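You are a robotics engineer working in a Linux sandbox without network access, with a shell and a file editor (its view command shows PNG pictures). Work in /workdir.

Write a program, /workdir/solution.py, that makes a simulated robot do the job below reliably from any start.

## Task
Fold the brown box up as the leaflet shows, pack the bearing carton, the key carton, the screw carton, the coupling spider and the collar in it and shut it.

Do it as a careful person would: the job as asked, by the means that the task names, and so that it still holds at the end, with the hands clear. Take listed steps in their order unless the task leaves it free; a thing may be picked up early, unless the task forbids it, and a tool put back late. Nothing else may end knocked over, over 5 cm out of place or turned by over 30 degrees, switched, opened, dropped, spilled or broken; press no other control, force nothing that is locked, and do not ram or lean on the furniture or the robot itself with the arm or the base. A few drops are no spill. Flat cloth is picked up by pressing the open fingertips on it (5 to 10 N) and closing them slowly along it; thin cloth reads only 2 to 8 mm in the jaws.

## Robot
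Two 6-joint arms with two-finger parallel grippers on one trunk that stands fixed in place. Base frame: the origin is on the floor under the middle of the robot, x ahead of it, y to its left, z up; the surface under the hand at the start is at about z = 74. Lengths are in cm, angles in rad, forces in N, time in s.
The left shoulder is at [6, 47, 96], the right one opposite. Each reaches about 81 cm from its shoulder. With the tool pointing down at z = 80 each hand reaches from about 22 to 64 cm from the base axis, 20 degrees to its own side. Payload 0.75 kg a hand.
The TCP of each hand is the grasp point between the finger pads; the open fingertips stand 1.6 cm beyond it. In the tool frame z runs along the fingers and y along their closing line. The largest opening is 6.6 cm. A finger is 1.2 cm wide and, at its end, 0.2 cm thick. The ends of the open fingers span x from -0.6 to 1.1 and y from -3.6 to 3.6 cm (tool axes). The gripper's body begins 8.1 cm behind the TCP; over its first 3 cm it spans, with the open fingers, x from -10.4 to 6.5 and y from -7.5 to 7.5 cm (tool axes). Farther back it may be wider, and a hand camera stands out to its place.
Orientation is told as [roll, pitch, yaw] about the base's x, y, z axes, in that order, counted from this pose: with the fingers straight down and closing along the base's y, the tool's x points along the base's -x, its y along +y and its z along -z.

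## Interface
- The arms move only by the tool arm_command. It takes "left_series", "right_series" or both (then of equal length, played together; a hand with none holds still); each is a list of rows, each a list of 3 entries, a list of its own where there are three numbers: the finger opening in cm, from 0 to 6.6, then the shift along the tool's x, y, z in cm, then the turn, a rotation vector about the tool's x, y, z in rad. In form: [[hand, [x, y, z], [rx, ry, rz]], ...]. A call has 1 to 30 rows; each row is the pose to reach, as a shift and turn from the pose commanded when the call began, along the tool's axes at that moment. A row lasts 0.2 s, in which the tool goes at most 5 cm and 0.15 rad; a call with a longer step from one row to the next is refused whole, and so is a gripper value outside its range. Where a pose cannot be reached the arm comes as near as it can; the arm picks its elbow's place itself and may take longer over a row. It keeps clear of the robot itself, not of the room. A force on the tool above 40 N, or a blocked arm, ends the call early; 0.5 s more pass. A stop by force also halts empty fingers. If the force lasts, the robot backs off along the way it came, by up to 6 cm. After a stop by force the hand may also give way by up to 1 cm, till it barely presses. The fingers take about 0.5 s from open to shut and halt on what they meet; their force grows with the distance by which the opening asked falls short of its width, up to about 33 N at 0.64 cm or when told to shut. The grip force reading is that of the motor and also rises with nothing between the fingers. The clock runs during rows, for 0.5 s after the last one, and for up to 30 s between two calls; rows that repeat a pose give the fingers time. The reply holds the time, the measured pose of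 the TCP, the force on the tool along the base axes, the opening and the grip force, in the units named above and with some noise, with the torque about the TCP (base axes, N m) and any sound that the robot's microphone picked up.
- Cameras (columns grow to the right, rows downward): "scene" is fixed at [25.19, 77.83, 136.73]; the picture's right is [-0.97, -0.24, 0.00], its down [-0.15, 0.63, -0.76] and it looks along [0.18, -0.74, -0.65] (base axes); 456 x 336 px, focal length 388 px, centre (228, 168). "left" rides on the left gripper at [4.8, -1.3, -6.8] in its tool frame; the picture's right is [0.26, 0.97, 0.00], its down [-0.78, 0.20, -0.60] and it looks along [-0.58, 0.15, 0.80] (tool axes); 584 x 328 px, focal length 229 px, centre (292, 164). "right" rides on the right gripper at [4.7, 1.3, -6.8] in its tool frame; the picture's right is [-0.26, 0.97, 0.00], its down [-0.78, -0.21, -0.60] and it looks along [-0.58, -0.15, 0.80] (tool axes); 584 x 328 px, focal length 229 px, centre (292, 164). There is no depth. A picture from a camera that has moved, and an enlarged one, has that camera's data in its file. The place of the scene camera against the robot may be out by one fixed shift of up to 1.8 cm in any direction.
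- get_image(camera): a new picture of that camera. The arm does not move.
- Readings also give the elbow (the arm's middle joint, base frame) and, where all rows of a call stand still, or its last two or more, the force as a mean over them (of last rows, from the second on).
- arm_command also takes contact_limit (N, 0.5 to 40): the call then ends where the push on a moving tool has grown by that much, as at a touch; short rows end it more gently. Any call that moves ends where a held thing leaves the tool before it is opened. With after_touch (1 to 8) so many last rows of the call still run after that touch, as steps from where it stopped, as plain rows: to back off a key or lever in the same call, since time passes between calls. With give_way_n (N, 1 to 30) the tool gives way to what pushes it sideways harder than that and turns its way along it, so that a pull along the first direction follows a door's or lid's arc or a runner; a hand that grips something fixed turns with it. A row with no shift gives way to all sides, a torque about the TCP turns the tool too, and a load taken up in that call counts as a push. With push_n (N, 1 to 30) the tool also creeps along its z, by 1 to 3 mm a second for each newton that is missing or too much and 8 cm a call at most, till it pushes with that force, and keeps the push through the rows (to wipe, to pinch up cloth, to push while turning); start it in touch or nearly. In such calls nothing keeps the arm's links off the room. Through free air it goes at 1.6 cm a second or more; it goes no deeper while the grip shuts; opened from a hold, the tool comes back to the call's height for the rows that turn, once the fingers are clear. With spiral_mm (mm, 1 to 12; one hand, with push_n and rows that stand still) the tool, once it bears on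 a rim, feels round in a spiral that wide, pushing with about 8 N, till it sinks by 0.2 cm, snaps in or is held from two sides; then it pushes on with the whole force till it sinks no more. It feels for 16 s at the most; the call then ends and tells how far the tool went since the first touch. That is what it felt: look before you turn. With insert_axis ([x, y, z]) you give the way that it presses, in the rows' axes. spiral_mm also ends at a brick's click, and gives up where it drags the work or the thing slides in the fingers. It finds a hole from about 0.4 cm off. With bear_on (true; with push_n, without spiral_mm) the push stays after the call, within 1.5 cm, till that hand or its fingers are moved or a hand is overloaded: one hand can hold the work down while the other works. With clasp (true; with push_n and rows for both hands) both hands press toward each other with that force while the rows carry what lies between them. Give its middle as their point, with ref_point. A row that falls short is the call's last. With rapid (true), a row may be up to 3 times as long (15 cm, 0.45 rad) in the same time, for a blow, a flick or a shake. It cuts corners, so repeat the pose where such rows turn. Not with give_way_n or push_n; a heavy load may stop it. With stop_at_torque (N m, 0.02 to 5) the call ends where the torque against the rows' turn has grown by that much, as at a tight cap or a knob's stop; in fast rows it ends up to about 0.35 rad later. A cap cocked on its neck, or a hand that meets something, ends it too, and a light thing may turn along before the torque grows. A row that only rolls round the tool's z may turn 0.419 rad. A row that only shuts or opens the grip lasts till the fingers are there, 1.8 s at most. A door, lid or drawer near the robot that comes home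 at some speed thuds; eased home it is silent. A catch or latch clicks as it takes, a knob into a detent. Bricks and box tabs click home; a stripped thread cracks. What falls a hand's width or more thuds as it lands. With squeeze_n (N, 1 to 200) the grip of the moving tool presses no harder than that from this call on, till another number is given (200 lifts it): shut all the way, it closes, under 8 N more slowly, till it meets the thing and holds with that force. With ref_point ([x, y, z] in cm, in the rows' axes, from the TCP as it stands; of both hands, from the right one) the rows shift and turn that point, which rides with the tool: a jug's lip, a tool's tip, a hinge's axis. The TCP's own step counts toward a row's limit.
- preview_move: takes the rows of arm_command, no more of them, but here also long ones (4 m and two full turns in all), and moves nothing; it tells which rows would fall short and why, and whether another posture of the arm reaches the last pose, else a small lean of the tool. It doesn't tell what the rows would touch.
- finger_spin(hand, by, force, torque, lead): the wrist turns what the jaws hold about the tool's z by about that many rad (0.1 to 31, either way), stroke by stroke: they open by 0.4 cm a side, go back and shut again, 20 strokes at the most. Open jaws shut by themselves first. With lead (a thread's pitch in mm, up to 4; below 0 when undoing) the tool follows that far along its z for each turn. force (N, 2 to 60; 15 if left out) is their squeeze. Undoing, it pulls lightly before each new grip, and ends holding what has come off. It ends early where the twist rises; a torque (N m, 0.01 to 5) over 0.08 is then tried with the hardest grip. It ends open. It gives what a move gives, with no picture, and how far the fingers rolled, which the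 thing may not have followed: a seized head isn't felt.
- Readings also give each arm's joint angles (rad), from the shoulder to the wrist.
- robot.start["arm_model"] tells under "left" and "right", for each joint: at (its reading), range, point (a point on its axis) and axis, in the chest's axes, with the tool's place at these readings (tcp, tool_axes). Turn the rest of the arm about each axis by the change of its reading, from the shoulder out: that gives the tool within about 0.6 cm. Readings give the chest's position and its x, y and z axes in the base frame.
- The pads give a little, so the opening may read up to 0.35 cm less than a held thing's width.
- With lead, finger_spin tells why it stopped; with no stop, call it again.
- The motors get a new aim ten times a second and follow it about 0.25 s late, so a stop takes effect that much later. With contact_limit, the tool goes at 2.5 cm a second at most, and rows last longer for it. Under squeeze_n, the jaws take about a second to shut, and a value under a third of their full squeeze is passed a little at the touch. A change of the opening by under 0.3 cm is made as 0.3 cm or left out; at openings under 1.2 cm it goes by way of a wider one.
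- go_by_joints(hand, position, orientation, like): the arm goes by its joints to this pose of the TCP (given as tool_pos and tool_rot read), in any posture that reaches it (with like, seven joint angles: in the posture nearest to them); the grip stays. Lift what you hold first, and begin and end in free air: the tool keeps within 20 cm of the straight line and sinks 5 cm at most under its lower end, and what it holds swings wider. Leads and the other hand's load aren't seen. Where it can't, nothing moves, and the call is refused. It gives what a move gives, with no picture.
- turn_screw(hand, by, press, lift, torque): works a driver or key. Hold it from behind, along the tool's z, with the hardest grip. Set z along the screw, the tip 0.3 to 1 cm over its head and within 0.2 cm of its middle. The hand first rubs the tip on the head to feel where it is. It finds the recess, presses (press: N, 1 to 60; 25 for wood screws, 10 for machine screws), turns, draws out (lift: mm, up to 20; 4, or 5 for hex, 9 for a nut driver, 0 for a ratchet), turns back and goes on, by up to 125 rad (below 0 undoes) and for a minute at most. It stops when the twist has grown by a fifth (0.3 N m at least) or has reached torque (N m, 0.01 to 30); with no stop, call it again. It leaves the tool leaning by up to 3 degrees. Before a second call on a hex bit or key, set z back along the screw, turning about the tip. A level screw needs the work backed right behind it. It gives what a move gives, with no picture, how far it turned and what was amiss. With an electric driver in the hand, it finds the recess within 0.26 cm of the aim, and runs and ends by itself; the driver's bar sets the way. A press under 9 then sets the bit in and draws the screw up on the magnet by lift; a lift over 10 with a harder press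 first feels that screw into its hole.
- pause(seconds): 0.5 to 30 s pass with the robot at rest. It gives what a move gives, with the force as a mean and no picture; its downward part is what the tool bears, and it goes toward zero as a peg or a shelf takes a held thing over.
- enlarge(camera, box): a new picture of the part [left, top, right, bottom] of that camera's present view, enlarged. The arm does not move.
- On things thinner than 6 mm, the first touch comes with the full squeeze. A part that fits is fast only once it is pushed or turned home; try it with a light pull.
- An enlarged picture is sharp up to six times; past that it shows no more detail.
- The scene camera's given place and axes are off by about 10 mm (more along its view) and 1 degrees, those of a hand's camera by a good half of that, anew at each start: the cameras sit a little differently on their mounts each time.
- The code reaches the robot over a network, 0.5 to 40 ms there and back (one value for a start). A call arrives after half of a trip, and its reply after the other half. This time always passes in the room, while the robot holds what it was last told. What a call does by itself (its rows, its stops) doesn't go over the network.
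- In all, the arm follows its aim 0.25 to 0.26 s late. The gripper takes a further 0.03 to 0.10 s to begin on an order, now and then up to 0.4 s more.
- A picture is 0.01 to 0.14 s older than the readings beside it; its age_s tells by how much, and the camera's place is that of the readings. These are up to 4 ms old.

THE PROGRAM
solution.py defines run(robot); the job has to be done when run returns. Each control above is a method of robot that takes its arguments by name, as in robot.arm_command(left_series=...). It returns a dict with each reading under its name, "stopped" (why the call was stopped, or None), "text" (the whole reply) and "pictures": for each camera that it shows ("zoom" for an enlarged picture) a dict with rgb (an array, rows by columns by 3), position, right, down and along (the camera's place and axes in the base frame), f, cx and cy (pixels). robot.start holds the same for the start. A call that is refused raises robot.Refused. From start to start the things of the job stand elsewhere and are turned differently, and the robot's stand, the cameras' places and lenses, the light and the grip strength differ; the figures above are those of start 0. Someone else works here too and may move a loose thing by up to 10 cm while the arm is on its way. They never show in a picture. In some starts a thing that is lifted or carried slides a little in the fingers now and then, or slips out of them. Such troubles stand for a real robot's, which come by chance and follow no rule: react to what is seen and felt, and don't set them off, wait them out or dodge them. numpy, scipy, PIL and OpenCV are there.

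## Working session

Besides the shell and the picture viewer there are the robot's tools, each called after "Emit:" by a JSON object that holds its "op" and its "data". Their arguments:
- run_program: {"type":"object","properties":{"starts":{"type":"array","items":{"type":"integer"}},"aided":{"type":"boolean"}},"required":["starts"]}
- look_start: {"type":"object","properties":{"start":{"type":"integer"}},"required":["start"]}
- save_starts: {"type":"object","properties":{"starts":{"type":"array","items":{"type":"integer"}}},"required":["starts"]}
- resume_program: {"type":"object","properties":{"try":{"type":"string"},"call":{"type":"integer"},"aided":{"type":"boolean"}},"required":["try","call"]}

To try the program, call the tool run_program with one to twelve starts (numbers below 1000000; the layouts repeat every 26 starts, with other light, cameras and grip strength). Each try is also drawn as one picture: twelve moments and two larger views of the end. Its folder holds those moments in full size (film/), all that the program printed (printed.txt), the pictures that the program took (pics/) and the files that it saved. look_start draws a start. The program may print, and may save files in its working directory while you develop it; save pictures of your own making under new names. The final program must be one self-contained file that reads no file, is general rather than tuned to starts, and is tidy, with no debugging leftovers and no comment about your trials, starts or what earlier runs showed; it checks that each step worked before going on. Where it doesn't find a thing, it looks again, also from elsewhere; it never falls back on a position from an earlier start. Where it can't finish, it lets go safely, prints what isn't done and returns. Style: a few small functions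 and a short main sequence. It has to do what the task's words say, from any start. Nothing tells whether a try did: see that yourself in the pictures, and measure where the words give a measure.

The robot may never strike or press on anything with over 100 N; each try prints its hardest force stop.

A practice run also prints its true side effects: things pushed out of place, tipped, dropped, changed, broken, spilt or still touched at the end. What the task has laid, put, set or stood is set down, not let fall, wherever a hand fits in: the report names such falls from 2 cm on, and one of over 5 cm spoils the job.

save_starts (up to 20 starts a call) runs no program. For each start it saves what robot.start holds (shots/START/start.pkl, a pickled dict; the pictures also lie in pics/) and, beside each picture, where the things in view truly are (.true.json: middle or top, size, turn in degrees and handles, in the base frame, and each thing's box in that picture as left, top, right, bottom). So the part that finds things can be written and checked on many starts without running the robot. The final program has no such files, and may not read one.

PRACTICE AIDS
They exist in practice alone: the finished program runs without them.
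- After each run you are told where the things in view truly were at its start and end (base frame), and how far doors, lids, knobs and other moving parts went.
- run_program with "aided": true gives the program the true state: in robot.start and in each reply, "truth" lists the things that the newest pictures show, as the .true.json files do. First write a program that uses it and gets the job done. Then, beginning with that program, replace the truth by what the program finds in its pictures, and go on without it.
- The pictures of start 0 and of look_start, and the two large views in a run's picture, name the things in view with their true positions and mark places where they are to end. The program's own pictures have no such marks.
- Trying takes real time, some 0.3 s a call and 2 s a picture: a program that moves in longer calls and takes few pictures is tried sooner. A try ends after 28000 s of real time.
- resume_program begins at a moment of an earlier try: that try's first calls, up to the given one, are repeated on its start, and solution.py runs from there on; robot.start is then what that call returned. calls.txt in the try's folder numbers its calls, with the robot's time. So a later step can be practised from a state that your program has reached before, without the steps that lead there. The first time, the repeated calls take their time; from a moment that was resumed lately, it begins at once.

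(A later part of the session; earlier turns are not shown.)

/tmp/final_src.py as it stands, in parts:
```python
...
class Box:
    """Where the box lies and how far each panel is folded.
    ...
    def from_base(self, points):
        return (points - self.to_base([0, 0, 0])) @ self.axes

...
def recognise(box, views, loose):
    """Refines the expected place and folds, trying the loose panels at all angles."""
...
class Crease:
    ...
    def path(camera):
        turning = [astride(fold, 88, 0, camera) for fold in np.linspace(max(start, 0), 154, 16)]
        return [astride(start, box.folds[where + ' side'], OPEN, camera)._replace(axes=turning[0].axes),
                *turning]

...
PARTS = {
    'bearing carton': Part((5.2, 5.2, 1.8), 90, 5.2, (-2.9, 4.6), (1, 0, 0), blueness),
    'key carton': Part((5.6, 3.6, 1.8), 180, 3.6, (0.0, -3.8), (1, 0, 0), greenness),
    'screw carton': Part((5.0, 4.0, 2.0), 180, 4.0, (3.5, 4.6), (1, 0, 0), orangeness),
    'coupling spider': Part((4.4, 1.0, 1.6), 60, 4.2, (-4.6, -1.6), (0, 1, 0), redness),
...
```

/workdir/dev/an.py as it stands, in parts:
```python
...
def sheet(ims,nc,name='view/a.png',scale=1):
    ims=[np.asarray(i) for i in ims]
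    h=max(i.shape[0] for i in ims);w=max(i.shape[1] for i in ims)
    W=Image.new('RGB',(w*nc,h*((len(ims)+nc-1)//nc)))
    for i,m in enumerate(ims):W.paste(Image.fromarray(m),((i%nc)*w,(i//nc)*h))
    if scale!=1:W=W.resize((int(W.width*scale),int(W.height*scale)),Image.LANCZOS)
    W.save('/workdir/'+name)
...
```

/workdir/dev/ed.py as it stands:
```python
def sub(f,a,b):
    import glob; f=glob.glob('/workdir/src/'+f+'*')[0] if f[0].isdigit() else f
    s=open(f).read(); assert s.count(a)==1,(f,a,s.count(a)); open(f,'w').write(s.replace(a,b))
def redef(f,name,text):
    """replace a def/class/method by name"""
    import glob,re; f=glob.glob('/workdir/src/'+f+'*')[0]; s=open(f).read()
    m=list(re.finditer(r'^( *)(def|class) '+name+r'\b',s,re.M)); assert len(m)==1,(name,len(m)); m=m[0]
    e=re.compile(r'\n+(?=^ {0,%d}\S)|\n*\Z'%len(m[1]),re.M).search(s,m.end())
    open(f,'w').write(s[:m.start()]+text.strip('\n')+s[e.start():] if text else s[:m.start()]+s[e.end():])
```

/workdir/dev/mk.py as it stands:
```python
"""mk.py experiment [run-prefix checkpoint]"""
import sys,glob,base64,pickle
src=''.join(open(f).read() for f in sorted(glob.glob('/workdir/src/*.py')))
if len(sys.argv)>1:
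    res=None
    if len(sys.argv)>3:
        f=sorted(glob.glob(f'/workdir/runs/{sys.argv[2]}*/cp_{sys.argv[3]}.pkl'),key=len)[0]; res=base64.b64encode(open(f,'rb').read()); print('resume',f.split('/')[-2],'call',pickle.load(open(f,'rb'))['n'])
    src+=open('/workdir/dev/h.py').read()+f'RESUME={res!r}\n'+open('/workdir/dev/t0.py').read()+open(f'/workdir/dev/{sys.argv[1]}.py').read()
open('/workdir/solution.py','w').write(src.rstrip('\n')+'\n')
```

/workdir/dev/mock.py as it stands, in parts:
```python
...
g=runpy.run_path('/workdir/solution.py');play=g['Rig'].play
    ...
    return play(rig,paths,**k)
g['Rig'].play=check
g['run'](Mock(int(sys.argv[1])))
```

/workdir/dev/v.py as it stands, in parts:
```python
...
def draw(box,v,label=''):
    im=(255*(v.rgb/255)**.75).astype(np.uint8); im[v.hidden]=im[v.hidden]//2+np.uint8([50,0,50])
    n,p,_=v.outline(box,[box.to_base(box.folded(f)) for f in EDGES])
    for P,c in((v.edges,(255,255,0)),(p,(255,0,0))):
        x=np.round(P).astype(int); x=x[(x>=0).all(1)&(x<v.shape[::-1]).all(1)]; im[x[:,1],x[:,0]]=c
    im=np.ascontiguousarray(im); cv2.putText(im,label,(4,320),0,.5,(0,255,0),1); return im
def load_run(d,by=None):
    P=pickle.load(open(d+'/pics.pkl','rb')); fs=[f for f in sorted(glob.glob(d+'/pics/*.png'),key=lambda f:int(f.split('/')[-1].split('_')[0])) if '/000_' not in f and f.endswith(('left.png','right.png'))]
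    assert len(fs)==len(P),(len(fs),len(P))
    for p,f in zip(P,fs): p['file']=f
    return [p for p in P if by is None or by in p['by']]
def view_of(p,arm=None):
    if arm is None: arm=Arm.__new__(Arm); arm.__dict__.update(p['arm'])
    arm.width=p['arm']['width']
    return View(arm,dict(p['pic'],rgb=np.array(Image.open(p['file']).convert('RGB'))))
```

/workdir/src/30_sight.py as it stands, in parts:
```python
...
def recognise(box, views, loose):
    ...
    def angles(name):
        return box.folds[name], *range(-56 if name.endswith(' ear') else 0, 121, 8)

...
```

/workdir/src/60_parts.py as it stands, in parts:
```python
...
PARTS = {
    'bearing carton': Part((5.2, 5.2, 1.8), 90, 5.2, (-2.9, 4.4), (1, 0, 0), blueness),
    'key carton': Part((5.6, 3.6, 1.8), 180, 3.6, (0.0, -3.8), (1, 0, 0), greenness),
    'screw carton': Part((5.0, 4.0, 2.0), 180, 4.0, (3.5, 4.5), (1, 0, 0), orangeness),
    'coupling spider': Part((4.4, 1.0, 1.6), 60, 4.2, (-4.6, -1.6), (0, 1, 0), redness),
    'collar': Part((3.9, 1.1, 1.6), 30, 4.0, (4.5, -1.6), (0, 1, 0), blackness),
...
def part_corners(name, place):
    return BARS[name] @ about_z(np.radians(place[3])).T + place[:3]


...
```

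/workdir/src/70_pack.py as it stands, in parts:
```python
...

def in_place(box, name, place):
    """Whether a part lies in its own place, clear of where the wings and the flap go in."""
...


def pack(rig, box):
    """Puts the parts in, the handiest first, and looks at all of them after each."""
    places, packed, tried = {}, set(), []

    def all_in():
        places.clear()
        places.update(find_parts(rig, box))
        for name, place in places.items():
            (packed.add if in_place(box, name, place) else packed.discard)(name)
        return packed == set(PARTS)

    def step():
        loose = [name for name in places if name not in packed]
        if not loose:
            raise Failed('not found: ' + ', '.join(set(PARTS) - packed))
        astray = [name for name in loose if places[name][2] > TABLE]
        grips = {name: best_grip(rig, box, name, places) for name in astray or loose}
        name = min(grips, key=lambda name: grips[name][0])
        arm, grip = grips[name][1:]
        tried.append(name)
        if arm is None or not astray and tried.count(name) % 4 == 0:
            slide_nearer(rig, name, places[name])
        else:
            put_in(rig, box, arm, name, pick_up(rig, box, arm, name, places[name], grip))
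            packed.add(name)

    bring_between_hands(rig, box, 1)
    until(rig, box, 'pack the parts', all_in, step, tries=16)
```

```bash
cd /workdir; ./sum
```

```text
== runs/079_start0 82 258 417 465 675 1161 1221 
ns 19/16,ns 92/92,fs 4/5,fs 19/20,fs 95/94,iw 17/17,fbe 84/88,ffe 95/89,nbe 81/89,nfe 90/88,fw 91/89 iw 90/88,fwg 6/9,fwg 23/24,fwg 99/98,nwg 19/17,nwg 95/94,flap 16/17,flap 61/60,bw 21/22 lid 1/-1,bw 89/87 lid 93/93,
 bea 0.1 0.2;  bea 0.3 -0.1;  key 0.3 0.2;  cou 0.1 0.1; slide scr 57.2 11.6;  scr 0.1 0.1;  bea 0.1 -0.1; slide col 60.2 5.1;  col 0.2 0.0; 
== runs/079_start2 82 222 364 412 572 829 888 
ns 19/17,ns 93/93,fs 16/17,fs 95/94,iw 16/16,fbe 83/88,ffe 96/88,nbe 81/89,nfe 91/89,fw 93/89 iw 90/89,fwg 10/11,fwg 97/96,nwg 16/17,nwg 93/93,flap 19/16,flap 67/65,bw 19/22 lid 2/-2,bw 89/88 lid 96/94,
641 PARTS col err 0.4 0.6 0.0 tilt0
733 PARTS col err 0.3 0.6 -0.0 tilt0
 scr -0.2 0.2;  bea -0.0 0.3;  bea -0.1 0.3;  bea -0.1 0.2;  bea -0.1 0.3;  bea -0.1 0.3;  bea 0.1 0.0;  col -0.0 -0.1;  cou -0.2 -0.1; slide key 57.4 -0.7;  key 0.1 -0.0; 
== runs/079_start3 82 222 364 412 604 1079 1138 
ns 18/16,ns 94/93,fs 15/16,fs 95/95,iw 16/16,fbe 83/88,ffe 99/88,nbe 83/89,nfe 89/88,fw 92/89 iw 90/89,fwg -1/2,fwg 16/19,fwg 96/96,nwg 16/17,nwg 92/90,flap 16/17,flap 67/66,bw 23/25 lid 1/-1,bw 89/87 lid 93/93,
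890 PARTS bea err -0.2 0.6 0.4 tilt0
 bea -0.2 0.4;  bea 0.2 0.2;  bea -0.1 0.2;  bea 0.3 0.1;  bea -0.1 0.2;  bea 0.2 -0.2;  cou 0.0 -0.1;  col 0.2 -0.2; slide key 57.7 3.3;  key -0.2 0.2; slide scr 58.1 -4.2;  scr 0.1 -0.3; 
== runs/079_start4 81 343 502 550 830 
ns -0/0,ns -0/0,ns 19/17,ns 90/90,fs 5/6,fs 18/20,fs 95/94,iw 17/17,fbe 87/89,ffe 96/88,nbe 88/89,nfe 90/89,fw 93/89 iw 90/88,fwg -2/0,fwg -2/0,fwg 3/5,fwg 17/21,fwg 97/96,nwg 19/17,nwg 93/93,flap 20/18,flap 64/63,
FAILED could not pack the parts ['run', 'trial', 's_pack', 'pack', 'until']
 bea -0.1 0.5;  bea 0.1 0.1;  bea 0.0 0.3;  bea 0.3 0.3;  bea 0.1 0.3;  bea -0.0 0.2;  bea -0.0 0.1;  bea 0.1 0.0;  col 0.0 -0.3;  bea 0.1 0.2;  bea -0.1 -0.1;  cou 0.0 -0.0; slide key 61.2 -8.5;  key -0.0 -0.0; slide scr 56.3 5.8;  scr -0.1 0.2; 
== runs/079_start5 82 222 364 412 604 
ns 17/17,ns 92/92,fs 16/17,fs 95/95,iw 16/16,fbe 85/88,ffe 97/88,nbe 82/89,nfe 91/89,fw 92/89 iw 90/89,fwg 15/18,fwg 132/98,nwg 14/17,nwg 90/92,flap 7/17,flap 31/31,flap 69/66,
471 LOOK 0.81 @ 33.2 -8.4 3.0 err 0.09 -0.12 -0.98 fwg 132/98
489 LOOK 0.84 @ 39.4 -13.2 0.4 err 0.01 -0.19 -0.25
505 LOOK 0.85 @ 39.6 -13.4 -1.6 err 0.03 -0.21 -0.93 nwg 14/17
530 LOOK 0.85 @ 39.1 -14.3 -1.4 err 0.12 -0.18 -1.41 nwg 90/92
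546 LOOK 0.88 @ 38.9 -16.5 -1.3 err 0.02 -0.43 -1.28 flap 7/17
564 LOOK 0.85 @ 39.1 -14.1 0.7 err 0.11 -0.29 -1.24
580 LOOK 0.83 @ 39.2 -15.9 1.2 err 0.02 -0.22 -0.78 flap 31/31
604 LOOK 0.82 @ 38.5 -16.7 2.1 err 0.03 -0.09 -0.57 flap 69/66
622 LOOK 0.83 @ 34.1 -6.5 2.7 err 0.14 -0.12 -0.63
640 LOOK 0.83 @ 33.5 -5.6 2.5 err 0.11 -0.19 -0.82
663 LOOK 0.82 @ 33.5 -5.6 2.4 err 0.13 -0.19 -0.84
686 LOOK 0.83 @ 33.6 -5.6 2.5 err 0.15 -0.19 -0.82
709 LOOK 0.82 @ 33.6 -5.6 2.5 err 0.18 -0.18 -0.82
731 LOOK 0.83 @ 33.6 -5.6 2.5 err 0.18 -0.20 -0.81
 bea 0.1 0.2;  bea 0.1 0.2;  cou 0.2 0.1;  col 0.1 -0.2;  bea 0.1 0.3;  bea 0.1 0.2;  bea 0.1 0.4;  bea 0.1 0.2;  bea 0.1 0.3;  bea 0.1 0.2;  bea 0.1 0.3;  bea 0.2 0.3;  bea 0.1 0.2;  bea 0.2 0.1; slide key 59.0 -2.6;  key -0.0 0.1; 
== runs/079_start6 81 221 363 411 569 894 953 
ns 19/17,ns 93/92,fs 18/17,fs 95/95,iw 16/16,fbe 83/88,ffe 96/88,nbe 87/88,nfe 89/88,fw 90/89 iw 90/88,fwg 11/14,fwg 97/97,nwg 17/17,nwg 93/92,flap 15/18,flap 64/65,bw 20/23 lid 1/-2,bw 88/87 lid 89/93,
795 PARTS bea err -0.1 0.6 -0.2 tilt0
 col -0.2 -0.3;  bea 0.0 -0.3;  cou 0.0 0.0; slide key 59.6 4.4;  key -0.0 -0.1;  bea 0.2 0.0; slide scr 61.3 -9.3;  bea 0.1 -0.1;  scr 0.1 -0.1; 
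```

```bash
cd /workdir; cat > /tmp/e.py <<'E'
import sys,re; sys.path.insert(0,'dev')
from ed import *
redef('70','in_place','''
def in_place(box, name, place):
    """Whether a part lies in its own place, clear of where the wings and the flap go in."""
    u, v, _ = box.from_base(part_corners(name, place)).T
    clear = -7.6 < u.min() and u.max() < 7.25 and -7.55 < v.min()
    return clear and np.linalg.norm(box.from_base(place[:3])[:2] - PARTS[name].slot) < 1.3
''')
sub('60',"(-2.9, 4.6)","(-2.9, 4.4)"); sub('60',"(3.5, 4.6)","(3.5, 4.5)")
E
python /tmp/e.py; cat dev/relook.py; cat > dev/one.py <<'E'
"""one.py run n loose... : redo one look"""
import sys; sys.path.insert(0,'/workdir/dev')
from v import *
P=[p for p in load_run('/workdir/runs/'+sys.argv[1]) if int(sys.argv[2])-2<p['n']<=int(sys.argv[2])]
b=Box(*P[0]['box'][:2]); b.folds.update(P[0]['box'][2]); V=[view_of(p) for p in P]; loose=tuple(sys.argv[3:])
print(recognise(b,V,loose),b.place,[(P[0]['box'][2][k],b.folds[k],P[-1]['true'][2].get(k)) for k in loose])
sheet([draw(b,v) for v in V],2)
E
python dev/one.py 079_start5 471 'far wing'
```

```text
import sys; sys.path.insert(0,'/workdir/dev')
from v import *
for d in sorted(glob.glob(f'/workdir/runs/{sys.argv[1]}*')):
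    P=load_run(d,'look'); O={int(l.split()[0]):l.split() for l in open(d+'/out.txt') if ' LOOK ' in l}; print(d[-11:],end=': ')
    SH={'front wall':'fw','inner wall':'iw','flap':'flap','far side':'fs','near side':'ns','far front ear':'ffe','near front ear':'nfe','far back ear':'fbe','near back ear':'nbe','far wing':'fwg','near wing':'nwg','back wall':'bw','lid':'lid'}
    for n,l in O.items():
        loose=tuple(k for k in PANELS if SH.get(k) in l); ps=[p for p in P if n-1<=p['n']<=n]
        if not loose: continue
        b=Box(ps[0]['box'][0],ps[0]['box'][1]); b.folds.update(ps[0]['box'][2]); recognise(b,[view_of(p) for p in ps],loose)
        print(*[f"{SH[k]} {b.folds[k]:.0f}/{l[l.index(SH[k])+1].split('/')[1]}" for k in loose],end='; ')
    print()
0.8088518280949326 [33.19 -8.42  3.01] [(88.2, np.float64(131.86156009365317), 97.6)]
```

View /workdir/view/a.png

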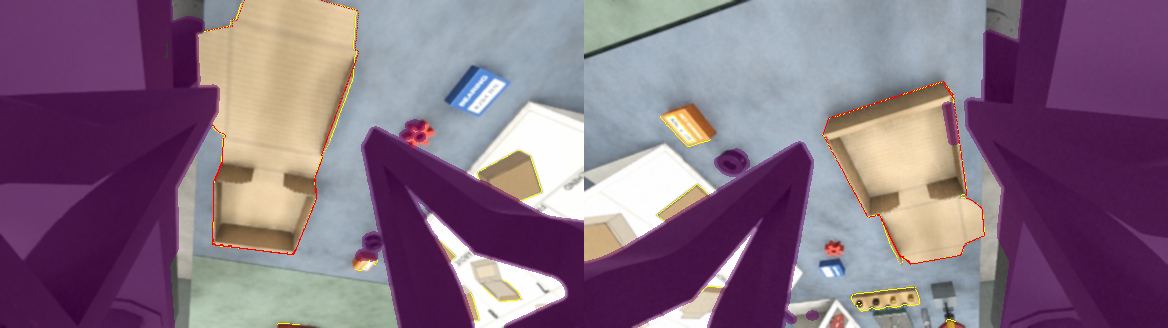

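```bash
cd /workdir; cat > /tmp/e.py <<'E'
import sys,re; sys.path.insert(0,'dev')
from ed import *
sub('30',"else 0, 121, 8)","else 0, 97, 8)")
sub('70',"tries=16","tries=20")
sub('dev/relook.py',"for k in loose],end='; ')","for k in loose if abs(b.folds[k]-float(l[l.index(SH[k])+1].split('/')[1].strip('?')))>3.5],end=';')")
sub('dev/mock.py',"g['Rig'].play=check","""g['Rig'].play=check
_pl=g['press_lid']
def pl(*a):
    try: _pl(*a)
    except g['Failed']: pass
_pl.__globals__['press_lid']=pl""")
E
python /tmp/e.py; python dev/relook.py '079_start[0-3]' > /tmp/a & python dev/relook.py '079_start[4-6]'; wait; cat /tmp/a; python dev/mk.py t7
```

```text
/079_start4: ;;;;;;;;;ffe 96/88;;;fw 93/89;;;;fwg 17/21?;;;;;;
/079_start5: ;;;;;;ffe 97/88;nbe 82/89?;;;;;;;flap 7/17;;;
/079_start6: ;;;;;fbe 83/88?;ffe 96/88;;;;;;;;;;;lid 89/93;
/079_start0: ;;;;;;fbe 84/88?;ffe 95/89;nbe 81/89?;;;;;;;;;;;;
/079_start2: ;;;;;fbe 83/88?;ffe 96/88;nbe 81/89?;;fw 93/89;;;;;;;lid 2/-2;;
/079_start3: ;;;;;fbe 83/88?;ffe 99/88;nbe 83/89?;;;;;;;;;;;;
```

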